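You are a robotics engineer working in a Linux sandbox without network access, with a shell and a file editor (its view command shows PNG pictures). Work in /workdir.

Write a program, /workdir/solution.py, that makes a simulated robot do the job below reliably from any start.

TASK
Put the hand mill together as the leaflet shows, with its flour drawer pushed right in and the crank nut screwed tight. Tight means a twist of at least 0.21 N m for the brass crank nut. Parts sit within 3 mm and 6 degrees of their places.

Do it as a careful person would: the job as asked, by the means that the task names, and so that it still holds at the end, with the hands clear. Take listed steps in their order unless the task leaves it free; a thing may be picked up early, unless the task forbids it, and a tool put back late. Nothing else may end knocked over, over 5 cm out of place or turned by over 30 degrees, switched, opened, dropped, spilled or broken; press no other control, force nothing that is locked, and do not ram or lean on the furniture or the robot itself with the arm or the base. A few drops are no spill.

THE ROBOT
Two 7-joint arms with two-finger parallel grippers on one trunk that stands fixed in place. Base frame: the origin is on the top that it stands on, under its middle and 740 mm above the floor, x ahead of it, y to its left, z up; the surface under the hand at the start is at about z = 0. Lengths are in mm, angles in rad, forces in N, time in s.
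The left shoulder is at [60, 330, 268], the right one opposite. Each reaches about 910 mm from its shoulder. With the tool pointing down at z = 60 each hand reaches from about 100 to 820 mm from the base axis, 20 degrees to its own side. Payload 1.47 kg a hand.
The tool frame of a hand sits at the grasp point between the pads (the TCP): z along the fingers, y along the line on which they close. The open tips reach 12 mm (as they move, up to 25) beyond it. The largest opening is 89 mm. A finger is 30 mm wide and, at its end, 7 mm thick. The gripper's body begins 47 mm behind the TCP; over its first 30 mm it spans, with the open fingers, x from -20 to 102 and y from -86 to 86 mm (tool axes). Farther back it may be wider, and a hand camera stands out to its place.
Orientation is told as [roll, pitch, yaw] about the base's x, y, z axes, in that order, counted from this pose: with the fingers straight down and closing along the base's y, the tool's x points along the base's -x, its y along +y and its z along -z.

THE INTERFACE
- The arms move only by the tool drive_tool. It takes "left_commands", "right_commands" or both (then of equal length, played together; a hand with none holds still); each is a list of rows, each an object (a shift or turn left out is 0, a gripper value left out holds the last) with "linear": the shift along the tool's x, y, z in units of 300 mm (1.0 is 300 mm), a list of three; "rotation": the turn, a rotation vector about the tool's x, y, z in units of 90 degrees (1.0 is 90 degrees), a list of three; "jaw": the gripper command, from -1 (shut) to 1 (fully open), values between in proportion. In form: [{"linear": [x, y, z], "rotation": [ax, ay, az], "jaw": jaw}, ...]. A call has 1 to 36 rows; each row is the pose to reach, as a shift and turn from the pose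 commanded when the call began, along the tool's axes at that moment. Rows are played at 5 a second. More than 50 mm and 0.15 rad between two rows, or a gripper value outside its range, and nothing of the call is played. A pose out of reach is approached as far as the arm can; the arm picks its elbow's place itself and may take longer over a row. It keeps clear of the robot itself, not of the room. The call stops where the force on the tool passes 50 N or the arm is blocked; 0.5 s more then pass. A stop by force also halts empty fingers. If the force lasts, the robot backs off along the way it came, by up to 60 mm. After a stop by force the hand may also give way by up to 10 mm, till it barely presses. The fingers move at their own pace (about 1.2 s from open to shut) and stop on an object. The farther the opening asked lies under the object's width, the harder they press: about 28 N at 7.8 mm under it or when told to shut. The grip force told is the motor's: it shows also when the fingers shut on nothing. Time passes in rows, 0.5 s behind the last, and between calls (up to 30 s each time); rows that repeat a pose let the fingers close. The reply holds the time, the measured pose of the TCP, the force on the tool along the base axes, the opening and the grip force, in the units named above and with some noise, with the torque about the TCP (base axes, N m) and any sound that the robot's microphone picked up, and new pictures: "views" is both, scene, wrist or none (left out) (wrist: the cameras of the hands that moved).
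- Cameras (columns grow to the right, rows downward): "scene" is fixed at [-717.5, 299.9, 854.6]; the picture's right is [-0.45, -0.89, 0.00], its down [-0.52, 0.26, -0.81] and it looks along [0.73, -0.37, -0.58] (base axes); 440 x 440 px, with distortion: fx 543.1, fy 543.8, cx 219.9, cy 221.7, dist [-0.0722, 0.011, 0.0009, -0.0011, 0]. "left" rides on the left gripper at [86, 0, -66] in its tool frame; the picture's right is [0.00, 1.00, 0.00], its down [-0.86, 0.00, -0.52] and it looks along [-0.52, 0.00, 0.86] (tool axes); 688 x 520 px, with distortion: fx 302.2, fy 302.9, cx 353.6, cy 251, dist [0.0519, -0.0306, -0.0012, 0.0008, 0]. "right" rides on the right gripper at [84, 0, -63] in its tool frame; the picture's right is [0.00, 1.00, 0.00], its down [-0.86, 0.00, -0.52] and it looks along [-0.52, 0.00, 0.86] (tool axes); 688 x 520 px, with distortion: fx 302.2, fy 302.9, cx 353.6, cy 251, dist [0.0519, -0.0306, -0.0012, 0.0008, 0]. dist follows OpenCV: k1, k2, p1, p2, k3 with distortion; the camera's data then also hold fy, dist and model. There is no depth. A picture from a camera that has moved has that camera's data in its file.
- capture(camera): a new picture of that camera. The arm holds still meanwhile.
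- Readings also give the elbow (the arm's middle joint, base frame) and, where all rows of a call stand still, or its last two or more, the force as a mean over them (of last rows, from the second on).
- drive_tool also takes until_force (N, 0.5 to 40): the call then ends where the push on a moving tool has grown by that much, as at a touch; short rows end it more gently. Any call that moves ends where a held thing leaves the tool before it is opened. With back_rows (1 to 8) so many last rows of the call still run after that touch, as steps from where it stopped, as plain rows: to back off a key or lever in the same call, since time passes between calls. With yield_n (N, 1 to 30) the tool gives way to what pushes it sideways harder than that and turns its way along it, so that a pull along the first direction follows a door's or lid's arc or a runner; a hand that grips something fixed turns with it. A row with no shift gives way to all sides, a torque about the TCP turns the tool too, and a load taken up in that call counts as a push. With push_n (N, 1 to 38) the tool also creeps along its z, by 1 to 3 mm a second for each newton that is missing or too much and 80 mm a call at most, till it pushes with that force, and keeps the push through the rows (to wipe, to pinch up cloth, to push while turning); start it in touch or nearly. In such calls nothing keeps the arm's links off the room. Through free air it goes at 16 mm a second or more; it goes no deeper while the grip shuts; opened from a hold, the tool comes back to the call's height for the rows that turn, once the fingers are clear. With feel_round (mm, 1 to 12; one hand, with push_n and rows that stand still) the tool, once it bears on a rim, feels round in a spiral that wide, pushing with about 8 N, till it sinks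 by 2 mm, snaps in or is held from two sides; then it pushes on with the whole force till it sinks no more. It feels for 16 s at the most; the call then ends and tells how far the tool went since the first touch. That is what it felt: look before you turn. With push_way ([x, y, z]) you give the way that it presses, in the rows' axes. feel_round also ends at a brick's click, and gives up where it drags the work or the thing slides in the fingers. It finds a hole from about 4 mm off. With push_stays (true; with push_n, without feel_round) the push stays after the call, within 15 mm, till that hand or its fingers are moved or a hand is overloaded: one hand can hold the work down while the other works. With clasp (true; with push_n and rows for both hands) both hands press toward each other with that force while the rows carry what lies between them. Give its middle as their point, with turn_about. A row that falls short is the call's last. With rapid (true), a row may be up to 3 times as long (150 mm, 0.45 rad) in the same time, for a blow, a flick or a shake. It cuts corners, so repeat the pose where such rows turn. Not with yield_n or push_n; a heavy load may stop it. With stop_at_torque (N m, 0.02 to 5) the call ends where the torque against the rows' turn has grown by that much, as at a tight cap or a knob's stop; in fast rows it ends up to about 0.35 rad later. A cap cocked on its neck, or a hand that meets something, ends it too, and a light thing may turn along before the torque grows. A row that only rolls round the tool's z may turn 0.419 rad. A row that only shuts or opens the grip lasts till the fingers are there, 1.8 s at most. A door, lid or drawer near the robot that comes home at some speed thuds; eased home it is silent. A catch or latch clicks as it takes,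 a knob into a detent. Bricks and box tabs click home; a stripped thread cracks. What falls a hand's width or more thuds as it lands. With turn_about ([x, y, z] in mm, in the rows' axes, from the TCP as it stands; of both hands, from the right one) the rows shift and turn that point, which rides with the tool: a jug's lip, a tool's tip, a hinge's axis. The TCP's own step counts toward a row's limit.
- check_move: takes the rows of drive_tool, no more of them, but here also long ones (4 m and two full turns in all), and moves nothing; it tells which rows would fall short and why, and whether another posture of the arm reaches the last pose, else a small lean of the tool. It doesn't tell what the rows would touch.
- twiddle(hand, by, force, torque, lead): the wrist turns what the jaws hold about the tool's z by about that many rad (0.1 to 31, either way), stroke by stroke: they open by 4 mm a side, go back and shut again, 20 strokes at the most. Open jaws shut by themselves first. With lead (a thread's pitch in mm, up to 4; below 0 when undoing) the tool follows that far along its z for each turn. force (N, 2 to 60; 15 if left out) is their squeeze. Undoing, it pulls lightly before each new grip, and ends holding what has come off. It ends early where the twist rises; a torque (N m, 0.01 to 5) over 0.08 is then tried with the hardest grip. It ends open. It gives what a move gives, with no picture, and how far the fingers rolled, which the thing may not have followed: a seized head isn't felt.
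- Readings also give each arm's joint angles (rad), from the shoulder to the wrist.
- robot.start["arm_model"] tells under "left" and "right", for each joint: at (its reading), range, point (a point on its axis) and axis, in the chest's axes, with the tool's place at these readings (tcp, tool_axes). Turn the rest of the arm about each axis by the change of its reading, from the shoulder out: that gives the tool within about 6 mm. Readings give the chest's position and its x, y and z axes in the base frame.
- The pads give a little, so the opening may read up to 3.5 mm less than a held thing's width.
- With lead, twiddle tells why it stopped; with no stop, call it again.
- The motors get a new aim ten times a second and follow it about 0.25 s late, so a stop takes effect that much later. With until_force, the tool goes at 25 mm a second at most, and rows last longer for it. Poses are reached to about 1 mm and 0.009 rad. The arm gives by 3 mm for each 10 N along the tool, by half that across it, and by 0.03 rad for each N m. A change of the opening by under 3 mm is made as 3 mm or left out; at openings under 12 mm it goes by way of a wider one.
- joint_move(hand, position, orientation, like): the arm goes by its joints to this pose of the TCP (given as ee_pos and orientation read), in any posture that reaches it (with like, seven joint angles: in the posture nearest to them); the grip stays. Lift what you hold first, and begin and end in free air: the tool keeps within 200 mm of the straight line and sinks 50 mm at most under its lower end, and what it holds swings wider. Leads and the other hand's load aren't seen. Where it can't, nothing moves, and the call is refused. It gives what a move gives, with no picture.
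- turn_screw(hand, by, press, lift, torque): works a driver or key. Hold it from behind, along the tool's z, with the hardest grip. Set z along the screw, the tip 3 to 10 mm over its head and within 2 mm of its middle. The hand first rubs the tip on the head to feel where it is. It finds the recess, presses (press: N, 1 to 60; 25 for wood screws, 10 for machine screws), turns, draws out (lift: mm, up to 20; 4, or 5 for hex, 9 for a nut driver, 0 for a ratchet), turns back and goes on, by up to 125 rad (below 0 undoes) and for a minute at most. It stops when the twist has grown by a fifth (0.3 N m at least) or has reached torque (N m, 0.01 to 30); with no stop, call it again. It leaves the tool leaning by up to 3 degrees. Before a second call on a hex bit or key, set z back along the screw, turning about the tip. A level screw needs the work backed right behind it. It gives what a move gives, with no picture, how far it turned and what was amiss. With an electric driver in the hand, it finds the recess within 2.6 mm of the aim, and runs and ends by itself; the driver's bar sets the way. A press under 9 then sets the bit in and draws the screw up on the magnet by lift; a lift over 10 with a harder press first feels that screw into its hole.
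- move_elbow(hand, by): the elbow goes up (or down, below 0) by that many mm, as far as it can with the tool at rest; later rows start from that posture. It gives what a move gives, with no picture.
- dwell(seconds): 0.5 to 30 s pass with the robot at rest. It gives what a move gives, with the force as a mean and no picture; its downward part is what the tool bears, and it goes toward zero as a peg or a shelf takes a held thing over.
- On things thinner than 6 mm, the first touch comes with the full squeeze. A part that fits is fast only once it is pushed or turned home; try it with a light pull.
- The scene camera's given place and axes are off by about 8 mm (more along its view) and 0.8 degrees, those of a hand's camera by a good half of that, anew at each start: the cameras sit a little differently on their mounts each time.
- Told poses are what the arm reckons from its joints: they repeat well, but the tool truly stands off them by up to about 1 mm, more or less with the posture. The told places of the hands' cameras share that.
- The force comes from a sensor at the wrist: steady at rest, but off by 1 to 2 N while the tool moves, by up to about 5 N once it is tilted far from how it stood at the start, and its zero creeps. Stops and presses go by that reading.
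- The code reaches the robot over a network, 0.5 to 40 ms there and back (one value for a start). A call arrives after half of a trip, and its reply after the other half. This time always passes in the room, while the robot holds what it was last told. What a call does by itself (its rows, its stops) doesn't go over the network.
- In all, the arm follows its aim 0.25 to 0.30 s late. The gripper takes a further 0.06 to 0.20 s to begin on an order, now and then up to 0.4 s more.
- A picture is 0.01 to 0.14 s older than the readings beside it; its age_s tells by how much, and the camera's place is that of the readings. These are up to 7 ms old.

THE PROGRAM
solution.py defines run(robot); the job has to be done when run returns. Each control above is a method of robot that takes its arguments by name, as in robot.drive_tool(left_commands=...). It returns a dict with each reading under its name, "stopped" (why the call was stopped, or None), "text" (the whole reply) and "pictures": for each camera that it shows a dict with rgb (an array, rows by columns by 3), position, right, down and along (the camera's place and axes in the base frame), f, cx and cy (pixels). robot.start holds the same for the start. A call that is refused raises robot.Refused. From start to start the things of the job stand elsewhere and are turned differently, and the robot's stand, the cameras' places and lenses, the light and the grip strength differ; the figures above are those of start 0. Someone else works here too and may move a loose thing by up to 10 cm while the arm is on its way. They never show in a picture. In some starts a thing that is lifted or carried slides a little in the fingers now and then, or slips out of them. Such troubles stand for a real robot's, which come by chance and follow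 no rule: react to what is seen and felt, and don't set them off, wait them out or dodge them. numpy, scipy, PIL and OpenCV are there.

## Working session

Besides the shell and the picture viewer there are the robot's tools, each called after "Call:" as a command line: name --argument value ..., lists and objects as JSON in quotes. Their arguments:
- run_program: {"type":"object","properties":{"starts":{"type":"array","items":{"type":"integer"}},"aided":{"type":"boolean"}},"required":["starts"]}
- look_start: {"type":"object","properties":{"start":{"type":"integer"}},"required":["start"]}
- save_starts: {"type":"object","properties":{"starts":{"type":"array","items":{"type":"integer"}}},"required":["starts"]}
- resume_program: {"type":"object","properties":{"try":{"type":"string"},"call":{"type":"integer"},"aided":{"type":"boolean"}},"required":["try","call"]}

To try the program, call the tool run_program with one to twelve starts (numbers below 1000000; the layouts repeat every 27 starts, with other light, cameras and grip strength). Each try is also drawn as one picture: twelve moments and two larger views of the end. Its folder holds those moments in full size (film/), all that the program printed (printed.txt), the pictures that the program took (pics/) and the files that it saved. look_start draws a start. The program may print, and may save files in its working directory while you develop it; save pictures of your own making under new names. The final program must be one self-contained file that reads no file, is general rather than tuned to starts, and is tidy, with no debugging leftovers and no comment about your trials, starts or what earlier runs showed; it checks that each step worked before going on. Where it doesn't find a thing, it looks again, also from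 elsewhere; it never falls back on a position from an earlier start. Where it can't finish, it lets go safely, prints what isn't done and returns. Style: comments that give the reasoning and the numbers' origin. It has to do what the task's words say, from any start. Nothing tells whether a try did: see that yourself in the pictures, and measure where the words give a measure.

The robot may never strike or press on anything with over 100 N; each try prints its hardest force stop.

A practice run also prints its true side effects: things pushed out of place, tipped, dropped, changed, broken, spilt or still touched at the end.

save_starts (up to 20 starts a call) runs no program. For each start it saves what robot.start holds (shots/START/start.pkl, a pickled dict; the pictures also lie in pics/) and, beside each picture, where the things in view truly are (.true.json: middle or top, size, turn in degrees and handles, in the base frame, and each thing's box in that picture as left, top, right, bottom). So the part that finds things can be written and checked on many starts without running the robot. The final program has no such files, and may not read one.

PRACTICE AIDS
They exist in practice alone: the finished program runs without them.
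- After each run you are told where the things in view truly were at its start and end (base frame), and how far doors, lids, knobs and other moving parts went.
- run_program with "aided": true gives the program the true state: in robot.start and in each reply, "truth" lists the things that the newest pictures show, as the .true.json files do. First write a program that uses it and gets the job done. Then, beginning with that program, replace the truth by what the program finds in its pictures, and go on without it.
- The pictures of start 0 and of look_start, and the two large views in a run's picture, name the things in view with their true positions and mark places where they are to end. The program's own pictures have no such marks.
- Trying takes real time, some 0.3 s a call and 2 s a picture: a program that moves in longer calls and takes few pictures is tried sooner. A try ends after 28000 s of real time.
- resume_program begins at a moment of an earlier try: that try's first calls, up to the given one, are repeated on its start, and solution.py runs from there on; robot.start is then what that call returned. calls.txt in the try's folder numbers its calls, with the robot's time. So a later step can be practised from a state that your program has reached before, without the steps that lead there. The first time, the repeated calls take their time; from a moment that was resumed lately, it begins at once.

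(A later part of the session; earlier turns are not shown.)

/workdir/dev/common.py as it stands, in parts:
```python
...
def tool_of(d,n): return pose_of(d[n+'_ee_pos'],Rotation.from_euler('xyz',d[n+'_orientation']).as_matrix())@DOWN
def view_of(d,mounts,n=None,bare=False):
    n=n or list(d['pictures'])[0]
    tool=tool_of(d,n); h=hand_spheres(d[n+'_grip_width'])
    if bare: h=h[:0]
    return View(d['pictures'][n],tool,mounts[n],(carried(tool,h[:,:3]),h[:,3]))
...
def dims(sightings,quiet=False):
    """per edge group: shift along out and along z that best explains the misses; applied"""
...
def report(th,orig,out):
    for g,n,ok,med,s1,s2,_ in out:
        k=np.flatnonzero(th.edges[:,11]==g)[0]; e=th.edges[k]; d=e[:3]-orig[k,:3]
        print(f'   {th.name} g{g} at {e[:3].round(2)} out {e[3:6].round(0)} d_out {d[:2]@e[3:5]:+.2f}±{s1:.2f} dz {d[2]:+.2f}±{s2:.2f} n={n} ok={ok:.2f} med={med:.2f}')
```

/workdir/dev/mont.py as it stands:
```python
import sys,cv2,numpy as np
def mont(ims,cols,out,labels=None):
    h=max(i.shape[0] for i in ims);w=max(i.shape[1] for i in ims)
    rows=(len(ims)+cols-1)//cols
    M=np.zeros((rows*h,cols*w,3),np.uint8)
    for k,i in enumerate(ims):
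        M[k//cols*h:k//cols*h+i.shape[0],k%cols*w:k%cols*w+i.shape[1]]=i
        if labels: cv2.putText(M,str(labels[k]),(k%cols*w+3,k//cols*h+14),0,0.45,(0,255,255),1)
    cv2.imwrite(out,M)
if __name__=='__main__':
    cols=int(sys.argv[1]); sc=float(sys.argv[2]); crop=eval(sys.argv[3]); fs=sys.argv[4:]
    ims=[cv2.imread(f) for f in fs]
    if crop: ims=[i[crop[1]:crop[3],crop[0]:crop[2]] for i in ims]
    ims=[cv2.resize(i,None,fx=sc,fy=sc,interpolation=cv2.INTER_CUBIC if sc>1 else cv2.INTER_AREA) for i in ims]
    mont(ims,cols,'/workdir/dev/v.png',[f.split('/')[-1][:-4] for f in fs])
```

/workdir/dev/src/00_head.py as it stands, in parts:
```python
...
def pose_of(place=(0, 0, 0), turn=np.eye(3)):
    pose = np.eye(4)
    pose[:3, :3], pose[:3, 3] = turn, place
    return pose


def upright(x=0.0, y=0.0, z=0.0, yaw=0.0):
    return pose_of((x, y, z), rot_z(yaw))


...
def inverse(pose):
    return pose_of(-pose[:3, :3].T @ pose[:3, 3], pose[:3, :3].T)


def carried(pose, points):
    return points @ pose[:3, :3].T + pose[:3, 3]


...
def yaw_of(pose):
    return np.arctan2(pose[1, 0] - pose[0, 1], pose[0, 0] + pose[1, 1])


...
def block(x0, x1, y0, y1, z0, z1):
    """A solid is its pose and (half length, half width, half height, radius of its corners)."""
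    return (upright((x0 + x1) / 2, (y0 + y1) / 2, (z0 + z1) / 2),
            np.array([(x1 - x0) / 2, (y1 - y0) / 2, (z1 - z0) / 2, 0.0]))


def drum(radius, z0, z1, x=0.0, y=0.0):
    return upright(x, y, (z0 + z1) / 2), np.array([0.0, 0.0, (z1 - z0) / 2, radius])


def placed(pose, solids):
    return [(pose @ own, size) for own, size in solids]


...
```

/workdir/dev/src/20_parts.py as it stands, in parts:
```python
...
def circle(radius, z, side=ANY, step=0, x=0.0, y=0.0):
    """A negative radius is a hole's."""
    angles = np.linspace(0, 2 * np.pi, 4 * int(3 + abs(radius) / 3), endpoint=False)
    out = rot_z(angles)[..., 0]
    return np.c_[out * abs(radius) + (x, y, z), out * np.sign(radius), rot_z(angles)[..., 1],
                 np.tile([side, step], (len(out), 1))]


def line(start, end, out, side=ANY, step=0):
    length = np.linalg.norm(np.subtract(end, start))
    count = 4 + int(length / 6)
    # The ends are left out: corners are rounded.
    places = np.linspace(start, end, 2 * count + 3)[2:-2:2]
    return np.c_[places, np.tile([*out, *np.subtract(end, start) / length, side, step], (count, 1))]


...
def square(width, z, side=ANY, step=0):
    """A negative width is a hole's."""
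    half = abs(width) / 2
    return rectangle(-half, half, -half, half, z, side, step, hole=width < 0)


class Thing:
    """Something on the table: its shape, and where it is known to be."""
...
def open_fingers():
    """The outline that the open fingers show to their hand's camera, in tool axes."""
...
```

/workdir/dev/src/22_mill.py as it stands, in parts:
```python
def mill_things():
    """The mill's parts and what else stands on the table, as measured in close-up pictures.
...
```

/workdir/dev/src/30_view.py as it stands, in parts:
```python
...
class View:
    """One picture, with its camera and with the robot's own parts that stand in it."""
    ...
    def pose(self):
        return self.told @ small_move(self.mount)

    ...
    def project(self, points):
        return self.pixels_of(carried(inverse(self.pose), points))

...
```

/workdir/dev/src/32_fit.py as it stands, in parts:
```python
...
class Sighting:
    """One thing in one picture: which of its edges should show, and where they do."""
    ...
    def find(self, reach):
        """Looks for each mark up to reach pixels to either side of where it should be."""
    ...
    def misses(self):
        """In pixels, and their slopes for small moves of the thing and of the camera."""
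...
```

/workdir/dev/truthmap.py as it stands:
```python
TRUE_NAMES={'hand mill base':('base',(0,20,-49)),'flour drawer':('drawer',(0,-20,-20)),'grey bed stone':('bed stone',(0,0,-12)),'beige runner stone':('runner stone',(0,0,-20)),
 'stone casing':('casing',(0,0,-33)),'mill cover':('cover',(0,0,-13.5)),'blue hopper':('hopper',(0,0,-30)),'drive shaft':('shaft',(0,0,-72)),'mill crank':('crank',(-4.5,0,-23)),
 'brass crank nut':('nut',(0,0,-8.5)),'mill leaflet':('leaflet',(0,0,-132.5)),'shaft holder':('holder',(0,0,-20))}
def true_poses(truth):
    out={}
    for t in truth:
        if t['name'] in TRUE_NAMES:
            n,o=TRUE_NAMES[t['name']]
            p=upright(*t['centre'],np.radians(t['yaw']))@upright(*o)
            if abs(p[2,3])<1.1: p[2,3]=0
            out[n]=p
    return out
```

View /workdir/dev/v.png

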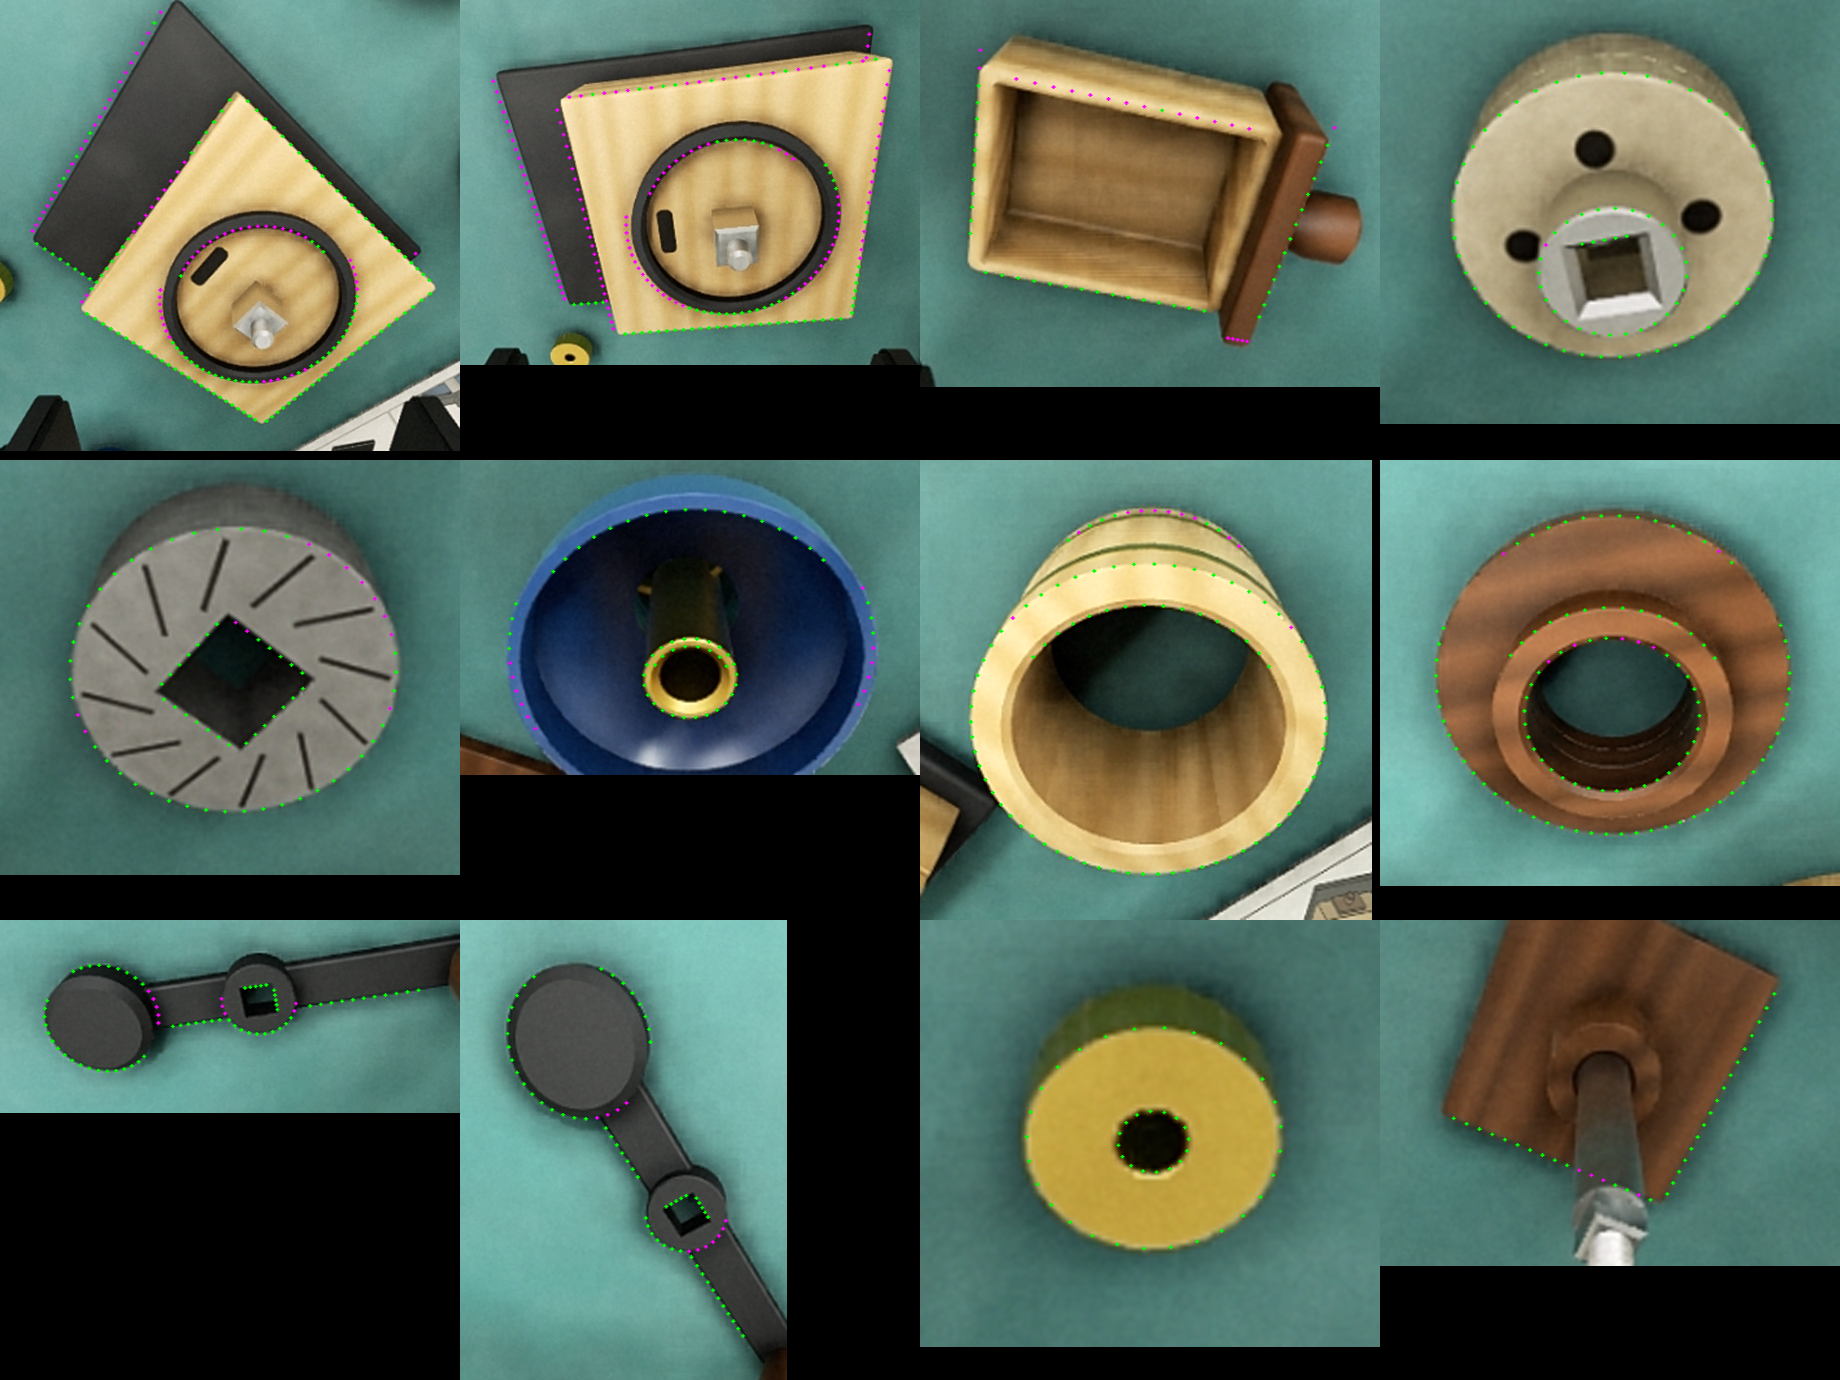

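```bash
cd /workdir; cat > dev/t_x.py <<'E'
from common import *
fs=sorted(glob.glob('/workdir/runs/006_start4/cap_*.pkl'))
last={}
for k,f in enumerate(fs):
    d=pickle.load(open(f,'rb'))
    for t in d['truth']:
        v=(tuple(t['centre']),t['yaw'])
        if last.get(t['name'])!=v: print(k,t['name'],v); last[t['name']]=v
    n=list(d['pictures'])[0]
    p=d['pictures'][n]; cam=inverse(tool_of(d,n))@pose_of(p['position'],np.array([p['right'],p['down'],p['along']]).T)
    if k<14: print('   ',k,cam[:3,3],cam[:3,2]*100,p['age_s'],tool_of(d,n)[:3,3],np.array(d[n+'_joint angles']))
E
cd dev; python3 t_x.py
```

```text
0 hand mill base ((403.0, -144.0, 49.0), -40.0)
0 flour drawer ((220.0, -302.0, 20.0), 167.0)
0 grey bed stone ((596.0, -458.0, 12.0), -130.0)
0 beige runner stone ((479.0, -392.0, 20.0), -79.0)
0 stone casing ((350.0, 31.0, 33.0), 81.0)
0 mill cover ((239.0, -45.0, 14.0), -76.0)
0 blue hopper ((621.0, -251.0, 30.0), -75.0)
0 drive shaft ((723.0, -341.0, 80.0), -24.0)
0 mill crank ((315.0, 258.0, 23.0), 99.0)
0 brass crank nut ((428.0, -303.0, 9.0), -16.0)
0 mill leaflet ((613.0, 49.0, 133.0), -48.0)
    0 [ 85.53  -0.27 -65.72] [-51.64   0.13  85.64] 0.024 [ 250.4 -302.9   96.5] [ 1.01 -0.65 -0.96  2.8  -0.45  1.23 -2.61]
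    1 [ 85.87  -0.02 -65.43] [-51.54   0.07  85.7 ] 0.042 [ 233.  -301.1   94.4] [ 1.03 -1.69 -1.09  3.09 -1.1   1.71 -2.16]
    2 [ 85.86  -0.24 -65.56] [-51.61   0.12  85.66] 0.035 [ 232.3 -300.4   94. ] [ 1.04 -1.7  -1.09  3.09 -1.1   1.72 -2.29]
    3 [ 85.85  -0.14 -65.56] [-51.58   0.03  85.68] 0.027 [ 232.3 -300.5   94. ] [ 1.04 -1.7  -1.09  3.09 -1.1   1.72 -2.29]
4 shaft holder ((723.0, -341.0, 20.0), -24.0)
    4 [ 85.71   0.24 -65.78] [-51.57   0.12  85.68] 0.044 [ 431.2 -144.   178.9] [ 2.34 -1.25 -1.39  1.89 -0.85  1.79 -1.96]
    5 [ 85.8   -0.1  -65.36] [-51.63   0.1   85.65] 0.037 [ 401.9 -144.5  174. ] [ 2.11 -1.24 -1.22  2.32 -1.1   1.59 -1.79]
    6 [ 86.01  -0.76 -65.71] [-51.64   0.15  85.62] 0.032 [ 402.6 -144.2  174.4] [ 2.17 -1.38 -1.19  2.3  -1.18  1.71 -2.75]
    7 [ 85.9    0.64 -65.44] [-51.59  -0.11  85.66] 0.03 [ 402.7 -143.7  173.8] [ 2.07 -1.1  -1.25  2.32 -1.01  1.48 -1.04]
    8 [ 85.52  -0.33 -65.15] [-51.57   0.26  85.68] 0.036 [ 402.8 -144.1  174.9] [ 2.14 -1.32 -1.21  2.31 -1.14  1.65 -2.27]
    9 [ 85.49  -0.02 -65.77] [-51.54   0.08  85.69] 0.032 [ 458.9 -302.8   77.5] [ 2.   -1.4  -1.52  2.   -1.09  1.8  -2.25]
    10 [ 85.67  -0.09 -65.47] [-51.5    0.06  85.71] 0.035 [ 440.6 -303.2   77.1] [ 1.69 -1.44 -1.44  2.43 -1.39  1.56 -2.15]
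    11 [ 86.13  -0.75 -65.45] [-51.69   0.19  85.59] 0.04 [ 433.9 -293.    77. ] [ 1.74 -1.68 -1.38  2.44 -1.49  1.78 -3.06]
    12 [ 86.1    0.7  -65.55] [-51.45  -0.13  85.76] 0.039 [ 432.1 -315.4   76.8] [ 1.67 -1.61 -1.39  2.46 -1.46  1.72 -0.96]
    13 [ 85.26  -0.26 -65.71] [-51.45   0.05  85.75] 0.038 [ 510.8 -393.6   96. ] [ 2.04 -1.66 -1.31  1.73 -1.35  2.16 -2.42]
```

```bash
cd /workdir; cat > dev/t_d3.py <<'E'
from common import *
import copy
fs=sorted(glob.glob('/workdir/runs/006_start4/cap_*.pkl'))
D=[pickle.load(open(f,'rb')) for f in fs]
mounts={'left':np.zeros(6),'right':np.zeros(6)}
mounts['right'][:]=[-3.45,.9,1.84,.001,-.0128,.0015]; mounts['left'][:]=[1.2,.9,1.1,.0007,-.013,-.004]
V=[view_of(d,mounts) for d in D]
TP=true_poses([t for d in D for t in d['truth']])
TH=mill_things(); orig={n:t.edges.copy() for n,t in TH.items()}
for t in TH.values(): t.solids=[(p@upright(z=-1),z-[.5*(z[0]>0),.5*(z[1]>0),1,.5*(z[3]>0)]) for p,z in t.solids]
G=[(V[:29],{n:copy.copy(t) for n,t in TH.items() if n not in('crank','casing','cover')}),(V[29:],{n:copy.copy(t) for n,t in TH.items() if n in('crank','casing','cover')})]
for vs,th in G:
    for n,t in th.items(): t.pose=TP[n].copy()
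def sight(vs,th):
    S=[]
    for v in vs:
        for n,t in th.items():
            if np.linalg.norm(t.pose[:3,3]-v.pose[:3,3])<300:
                s=Sighting(v,t,[x for m,o in TH.items() if m!=n for x in placed(TP[m],o.solids)])
                if len(s.edges)>5: S.append(s)
    return S
for it in range(7):
    A=[]
    for vs,th in G:
        S=sight(vs,th); A+=S
        if it>1: q=fit(S,{t:STANDING*[1,1,.2,.5,.5,1] for t in th.values()},(3,2),calibrate=True)
        if it>5: print(it,round(q,2),vs[0].mount[:3],vs[0].mount[3:]*1000)
        for t in th.values(): t.pose=upright(*t.pose[:2,3],0,yaw_of(t.pose))
    for s in A: s.find(6 if it<2 else 3)
    outs={n:dims([s for s in A if s.thing.name==n]) for n,t in TH.items()}
for vs,th in G:
  for n,t in th.items():
    print(n,(inverse(TP[n])@t.pose)[:3,3],np.degrees(yaw_of(inverse(TP[n])@t.pose)).round(1))
    if n in ('base','drawer','casing','cover','crank'): report(t,orig[n],outs[n])
for vs,th in G:
    v=copy.copy(vs[0]); v.smooth=np.max([w.smooth for w in vs[:6]],0); v.sight=np.full_like(v.sight,1e4)
    f=open_fingers(); s=Sighting(v,f); s.find(8); m,J,_=s.misses()
    print([round(float(np.median((-m/(J[:,:3]*s.edges[:,3:6]).sum(1))[s.edges[:,11]==g])),2) for g in range(8)])
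E
cd dev; python3 t_d3.py
```

```text
6 0.94 [-3.52  1.23  1.68] [  2.29 -12.26   1.9 ]
6 0.87 [ 0.68 -0.27  1.87] [ -2.95 -10.34  -2.3 ]
base [ 0.32 -0.1   0.  ] -0.2
   base g0 at [ -70.   -114.58   13.01] out [ 0. -1.  0.] d_out -0.42±0.05 dz -0.99±0.24 n=123 ok=1.00 med=0.24
   base g1 at [ -74.39 -109.72   13.83] out [-1.  0.  0.] d_out -0.61±0.13 dz -0.17±0.33 n=29 ok=0.93 med=0.29
   base g2 at [  75.16 -109.72   12.46] out [1. 0. 0.] d_out +0.16±0.08 dz -1.54±0.26 n=56 ok=0.96 med=0.15
   base g3 at [-70.    74.26  14.21] out [0. 1. 0.] d_out -0.74±0.23 dz +0.21±0.26 n=14 ok=0.79 med=0.16
   base g4 at [-60.   -69.55  60.88] out [ 0. -1.  0.] d_out +0.55±0.04 dz -1.12±0.07 n=146 ok=0.84 med=0.34
   base g5 at [-64.51 -64.04  61.13] out [-1.  0.  0.] d_out -0.49±0.04 dz -0.87±0.17 n=130 ok=0.99 med=0.19
   base g6 at [ 65.   -64.04  60.85] out [1. 0. 0.] d_out +0.00±0.03 dz -1.15±0.06 n=174 ok=0.96 med=0.18
   base g7 at [-60.    64.75  61.27] out [0. 1. 0.] d_out -0.25±0.13 dz -0.73±0.19 n=125 ok=1.00 med=0.24
   base g8 at [48.81  0.   69.99] out [1. 0. 0.] d_out -0.19±0.06 dz -0.01±0.12 n=254 ok=0.99 med=0.31
   base g9 at [48.49  0.   62.08] out [1. 0. 0.] d_out -0.51±0.05 dz +0.08±0.11 n=87 ok=0.97 med=0.24
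   base g10 at [42.3   0.   68.93] out [-1. -0. -0.] d_out +0.20±0.06 dz -1.07±0.14 n=98 ok=0.93 med=0.29
drawer [ 0.02 -0.03  0.  ] 0.1
   drawer g0 at [-28.89   4.38  29.06] out [-1.  0.  0.] d_out +0.89±0.14 dz -0.94±0.21 n=60 ok=1.00 med=0.12
   drawer g1 at [27.37  4.38 26.69] out [1. 0. 0.] d_out -0.63±0.06 dz -3.31±0.26 n=60 ok=0.65 med=0.45
   drawer g2 at [-24.    70.28  27.54] out [0. 1. 0.] d_out +0.28±0.12 dz -2.46±0.58 n=52 ok=1.00 med=0.08
   drawer g3 at [-24.     8.13  30.  ] out [1. 0. 0.] d_out +0.00±0.00 dz +0.00±0.00 n=0 ok=0.00 med=0.00
   drawer g4 at [23.27  8.13 28.45] out [-1.  0.  0.] d_out +0.73±0.28 dz -1.55±0.84 n=42 ok=1.00 med=0.18
   drawer g5 at [-20.31  66.    30.  ] out [ 0. -1.  0.] d_out +0.00±0.00 dz +0.00±0.00 n=0 ok=0.00 med=0.00
   drawer g6 at [-26.87  -8.41  37.73] out [ 0. -1.  0.] d_out +0.41±0.17 dz -2.27±0.40 n=56 ok=0.96 med=0.18
   drawer g7 at [-26.87   0.    40.  ] out [0. 1. 0.] d_out +0.00±0.00 dz +0.00±0.00 n=0 ok=0.00 med=0.00
   drawer g8 at [-26.87  -8.     0.  ] out [ 0. -1.  0.] d_out +0.00±0.00 dz +0.00±0.00 n=0 ok=0.00 med=0.00
   drawer g9 at [-31.75  -6.67  38.01] out [-1.  0.  0.] d_out +0.75±0.25 dz -1.99±0.36 n=20 ok=0.90 med=0.30
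   drawer g10 at [30.13 -6.67 39.94] out [1. 0. 0.] d_out -0.87±0.15 dz -0.06±0.91 n=5 ok=1.00 med=0.30
bed stone [-0.34  0.99  0.  ] 0.4
runner stone [0.55 0.78 0.  ] 0.4
hopper [-0.17  0.54  0.  ] 9.6
holder [0.6  0.01 0.  ] -0.1
nut [ 0.9  -0.12  0.  ] 13.9
casing [-1.15  1.32  0.  ] 4.9
   casing g0 at [41.98  0.   64.85] out [1. 0. 0.] d_out +0.48±0.02 dz -1.15±0.03 n=339 ok=0.90 med=0.37
   casing g1 at [33.08  0.   63.69] out [-1. -0. -0.] d_out -1.08±0.05 dz -0.31±0.09 n=90 ok=0.94 med=0.33
   casing g2 at [42.04  0.   -0.18] out [1. 0. 0.] d_out +0.54±0.05 dz -0.18±0.12 n=128 ok=0.98 med=0.17
cover [-0.04 -1.21  0.  ] 1.2
   cover g0 at [42.    0.   13.85] out [1. 0. 0.] d_out +1.00±0.05 dz -1.15±0.09 n=254 ok=0.94 med=0.22
   cover g1 at [27.19  0.   26.59] out [1. 0. 0.] d_out +1.19±0.08 dz -0.41±0.23 n=85 ok=0.91 med=0.37
   cover g2 at [19.69  0.   24.69] out [-1. -0. -0.] d_out -0.69±0.03 dz -2.31±0.07 n=222 ok=0.76 med=0.33
   cover g3 at [42.02  0.   14.19] out [1. 0. 0.] d_out +1.02±0.08 dz +6.19±0.29 n=105 ok=0.90 med=0.47
crank [-0.41  0.42  0.  ] -0.1
   crank g0 at [12.86  0.    9.16] out [1. 0. 0.] d_out +0.36±0.17 dz -2.84±0.43 n=57 ok=0.61 med=0.32
   crank g1 at [-36.78   0.    11.83] out [1. 0. 0.] d_out +0.22±0.09 dz -2.17±0.20 n=84 ok=0.88 med=0.18
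   crank g2 at [-3.53 -5.58 10.41] out [0. 1. 0.] d_out -0.28±0.12 dz -1.59±0.43 n=40 ok=1.00 med=0.18
   crank g3 at [16.75  8.    6.  ] out [0. 1. 0.] d_out +0.00±0.00 dz +0.00±0.00 n=0 ok=0.00 med=0.00
   crank g4 at [16.75 -7.95  2.68] out [ 0. -1.  0.] d_out -0.05±0.15 dz -3.32±0.47 n=43 ok=1.00 med=0.15
   crank g5 at [-33.12   8.     6.  ] out [0. 1. 0.] d_out +0.00±0.00 dz +0.00±0.00 n=0 ok=0.00 med=0.00
   crank g6 at [-33.12  -8.45   2.58] out [ 0. -1.  0.] d_out +0.45±0.19 dz -3.42±0.57 n=28 ok=0.96 med=0.13
   crank g7 at [-36.94   0.     3.42] out [1. 0. 0.] d_out +0.06±0.09 dz +3.42±0.21 n=65 ok=0.77 med=0.40
[-1.07, 0.1, -0.97, 0.04, -0.78, 0.15, -2.5, 0.13]
[-0.07, -0.17, 0.15, 0.96, -0.75, -1.06, 0.3, 1.71]
```

```bash
cd /workdir; cat > dev/src/22_mill.py <<'E'


def mill_things():
    """The mill's parts and what else stands on the table, as measured in close-up pictures.

    Each has its origin at its foot, on the mill's axis; the drawer's lies at the foot of its
    front's inner face. The base's and the drawer's fronts look along -y, the crank's knob along x.
    """
    return {thing.name: thing for thing in [
        Thing("base",
              [block(-75, 75, -115, 75, 0, 14), block(-65, 65, -70, 65, 14, 62), drum(49, 62, 70),
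               block(-10, 10, -10, 10, 70, 84), drum(5, 84, 98)],
              [line((-74.7, -114.7, 13.4), (74.7, -114.7, 13.4), (0, -1, 0), FAR, 1),
               line((-74.7, -114.7, 13.4), (-74.7, 74.7, 13.4), (-1, 0, 0), FAR, 1),
               line((74.7, -114.7, 13.4), (74.7, 74.7, 13.4), (1, 0, 0), FAR, 1),
               line((-74.7, 74.7, 13.4), (74.7, 74.7, 13.4), (0, 1, 0), FAR, 1),
               line((-65, -69.8, 61.2), (65, -69.8, 61.2), (0, -1, 0), ANY, -1),
               line((-64.8, -70, 61.2), (-64.8, 65, 61.2), (-1, 0, 0), ANY, -1),
               line((64.8, -70, 61.2), (64.8, 65, 61.2), (1, 0, 0), ANY, -1),
               line((-65, 64.8, 61.2), (65, 64.8, 61.2), (0, 1, 0), ANY, -1),
               circle(48.8, 70, FAR, 1), circle(48.6, 62, NEAR, 1), circle(-42.4, 69, FAR, 1)],
              margin=1.5),
        Thing("drawer",
              [block(-28, 28, 0, 70, 0, 29), block(-31, 31, -8, 0, 0, 39), block(-9.5, 9.5, -30, -8, 10, 29)],
              [line((-28, 0, 28.5), (-28, 70, 28.5), (-1, 0, 0), FAR, -1),
               line((28, 0, 28.5), (28, 70, 28.5), (1, 0, 0), FAR, -1),
               line((-28, 70, 28.5), (28, 70, 28.5), (0, 1, 0), FAR, -1),
               line((-24, 4, 28.5), (-24, 66, 28.5), (1, 0, 0), FAR, -1),
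               line((24, 4, 28.5), (24, 66, 28.5), (-1, 0, 0), FAR, -1),
               line((-24, 66, 28.5), (24, 66, 28.5), (0, -1, 0), FAR, -1),
               line((-31, -8, 38.5), (31, -8, 38.5), (0, -1, 0), FAR),
               line((-31, 0, 38.5), (31, 0, 38.5), (0, 1, 0), FAR),
               line((-31, -8, 0), (31, -8, 0), (0, -1, 0), NEAR),
               line((-31, -8, 38.5), (-31, 0, 38.5), (-1, 0, 0), FAR),
               line((31, -8, 38.5), (31, 0, 38.5), (1, 0, 0), FAR)]),
        Thing("bed stone", [drum(29, 0, 24)],
              [circle(28.9, 23.7), square(-19.9, 24, ANY, -1)], symmetry=4),
        Thing("runner stone", [drum(29, 0, 24), drum(12.3, 24, 40)],
              [circle(29, 23.6, ANY, -1), circle(12.3, 39.6, ANY, -1), square(-14.3, 40, FAR, -1)], symmetry=4),
        Thing("casing", [drum(42, 0, 66)],
              [circle(42, 65.6, ANY, -1), circle(-33.1, 64.3, FAR, -1), circle(42, 0, NEAR)], symmetry=0),
        Thing("cover", [drum(42, 7, 15), drum(27, 15, 27), drum(31, 0, 7)],
              [circle(42, 14.6, ANY), circle(27, 27, NEAR, -1), circle(-19.7, 25.5, ANY, -1)], symmetry=0),
        Thing("hopper", [drum(17.5, 0, 12), drum(30, 12, 36), drum(44, 36, 60)],
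              [circle(44, 59.5, FAR), circle(-40.8, 60, FAR), circle(11.2, 60, ANY, -1), circle(-9.5, 60, FAR, -1)], symmetry=0),
        Thing("holder", [block(-40, 40, -40, 40, 0, 8), drum(15, 8, 40)],
              [square(79.6, 8, FAR), square(79, 0, NEAR)], symmetry=4),
        Thing("shaft", [drum(7.2, 0, 121), drum(5, 121, 144)], [circle(4, 144, FAR, -1)], symmetry=4),
        Thing("crank",
              [block(-55, 76, -8, 8, 0, 4), drum(12.5, 0, 11), drum(18, 0, 13, x=-55), drum(11, 4, 46, x=70)],
              [circle(12.6, 10.5, FAR, 1), circle(18.1, 12.5, FAR, 1, x=-55), square(-11.2, 11, FAR),
               line((13, 8, 3.5), (58, 8, 3.5), (0, 1, 0), FAR, 1), line((13, -8, 3.5), (58, -8, 3.5), (0, -1, 0), FAR, 1),
               line((-36, 8, 3.5), (-13, 8, 3.5), (0, 1, 0), FAR, 1), line((-36, -8, 3.5), (-13, -8, 3.5), (0, -1, 0), FAR, 1),
               circle(18, 3, NEAR, 1, x=-55)]),
        Thing("nut", [drum(14.7, 0, 17)],
              [circle(14.7, 17, ANY, -1), circle(-4.1, 16.6, ANY, -1)], symmetry=0),
        Thing("leaflet", [block(-210, 210, -97 + 13.5 * k, 97 - 6 * k, 26.5 * k, 26.5 * (k + 1)) for k in range(10)],
              [line((-210, -96, 2), (210, -96, 2), (0, -1, 0), ANY, -1)], margin=6),
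    ]}
E
cat > dev/t_d4.py <<'E'
from common import *
fs=sorted(glob.glob('/workdir/runs/006_start4/cap_*.pkl'))
D=[pickle.load(open(f,'rb')) for f in fs]
mounts={'left':np.zeros(6),'right':np.zeros(6)}
mounts['right'][:]=[-3.5,1.2,1.7,.0023,-.0123,.0019]; mounts['left'][:]=[.7,-.3,1.9,-.003,-.0103,-.0023]
TP=true_poses([t for d in D for t in d['truth']])
L=TP['leaflet']; o=[]
ds=[D[4],D[8],D[21],D[29],D[30]]+[pickle.load(open(f,'rb')) for f in sorted(glob.glob('/workdir/runs/005_start4/cap_*.pkl'))[:1]]
st=pickle.load(open('/workdir/shots/4/start.pkl','rb'))
vs=[view_of(d,mounts) for d in ds[1:]]+[view_of(st,mounts,'left'),view_of(st,mounts,'right'),View(st['pictures']['scene'],None,np.zeros(6),(np.zeros((0,3)),np.zeros(0)))]
for v in vs:
    im=v.rgb[...,::-1].astype(np.uint8).copy()
    for x in (-210,210):
        for a,b,c in [((x,-96.5,0),(x,38,265),(0,0,255)),((x,38,265),(x,96.5,0),(255,0,0)),((-x,38,265),(x,38,265),(0,0,255)),((-x,-96.5,0),(x,-96.5,0),(0,0,255))]:
            for q in v.project(carried(L,np.linspace(a,b,40))): cv2.circle(im,tuple(q.round().astype(int)),1,c,-1)
    o.append(cv2.resize(im,None,fx=.7,fy=.7))
mont(o,4,'/workdir/dev/v.png')
E
cd dev; python3 t_d4.py
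```

```text
(no output)
```

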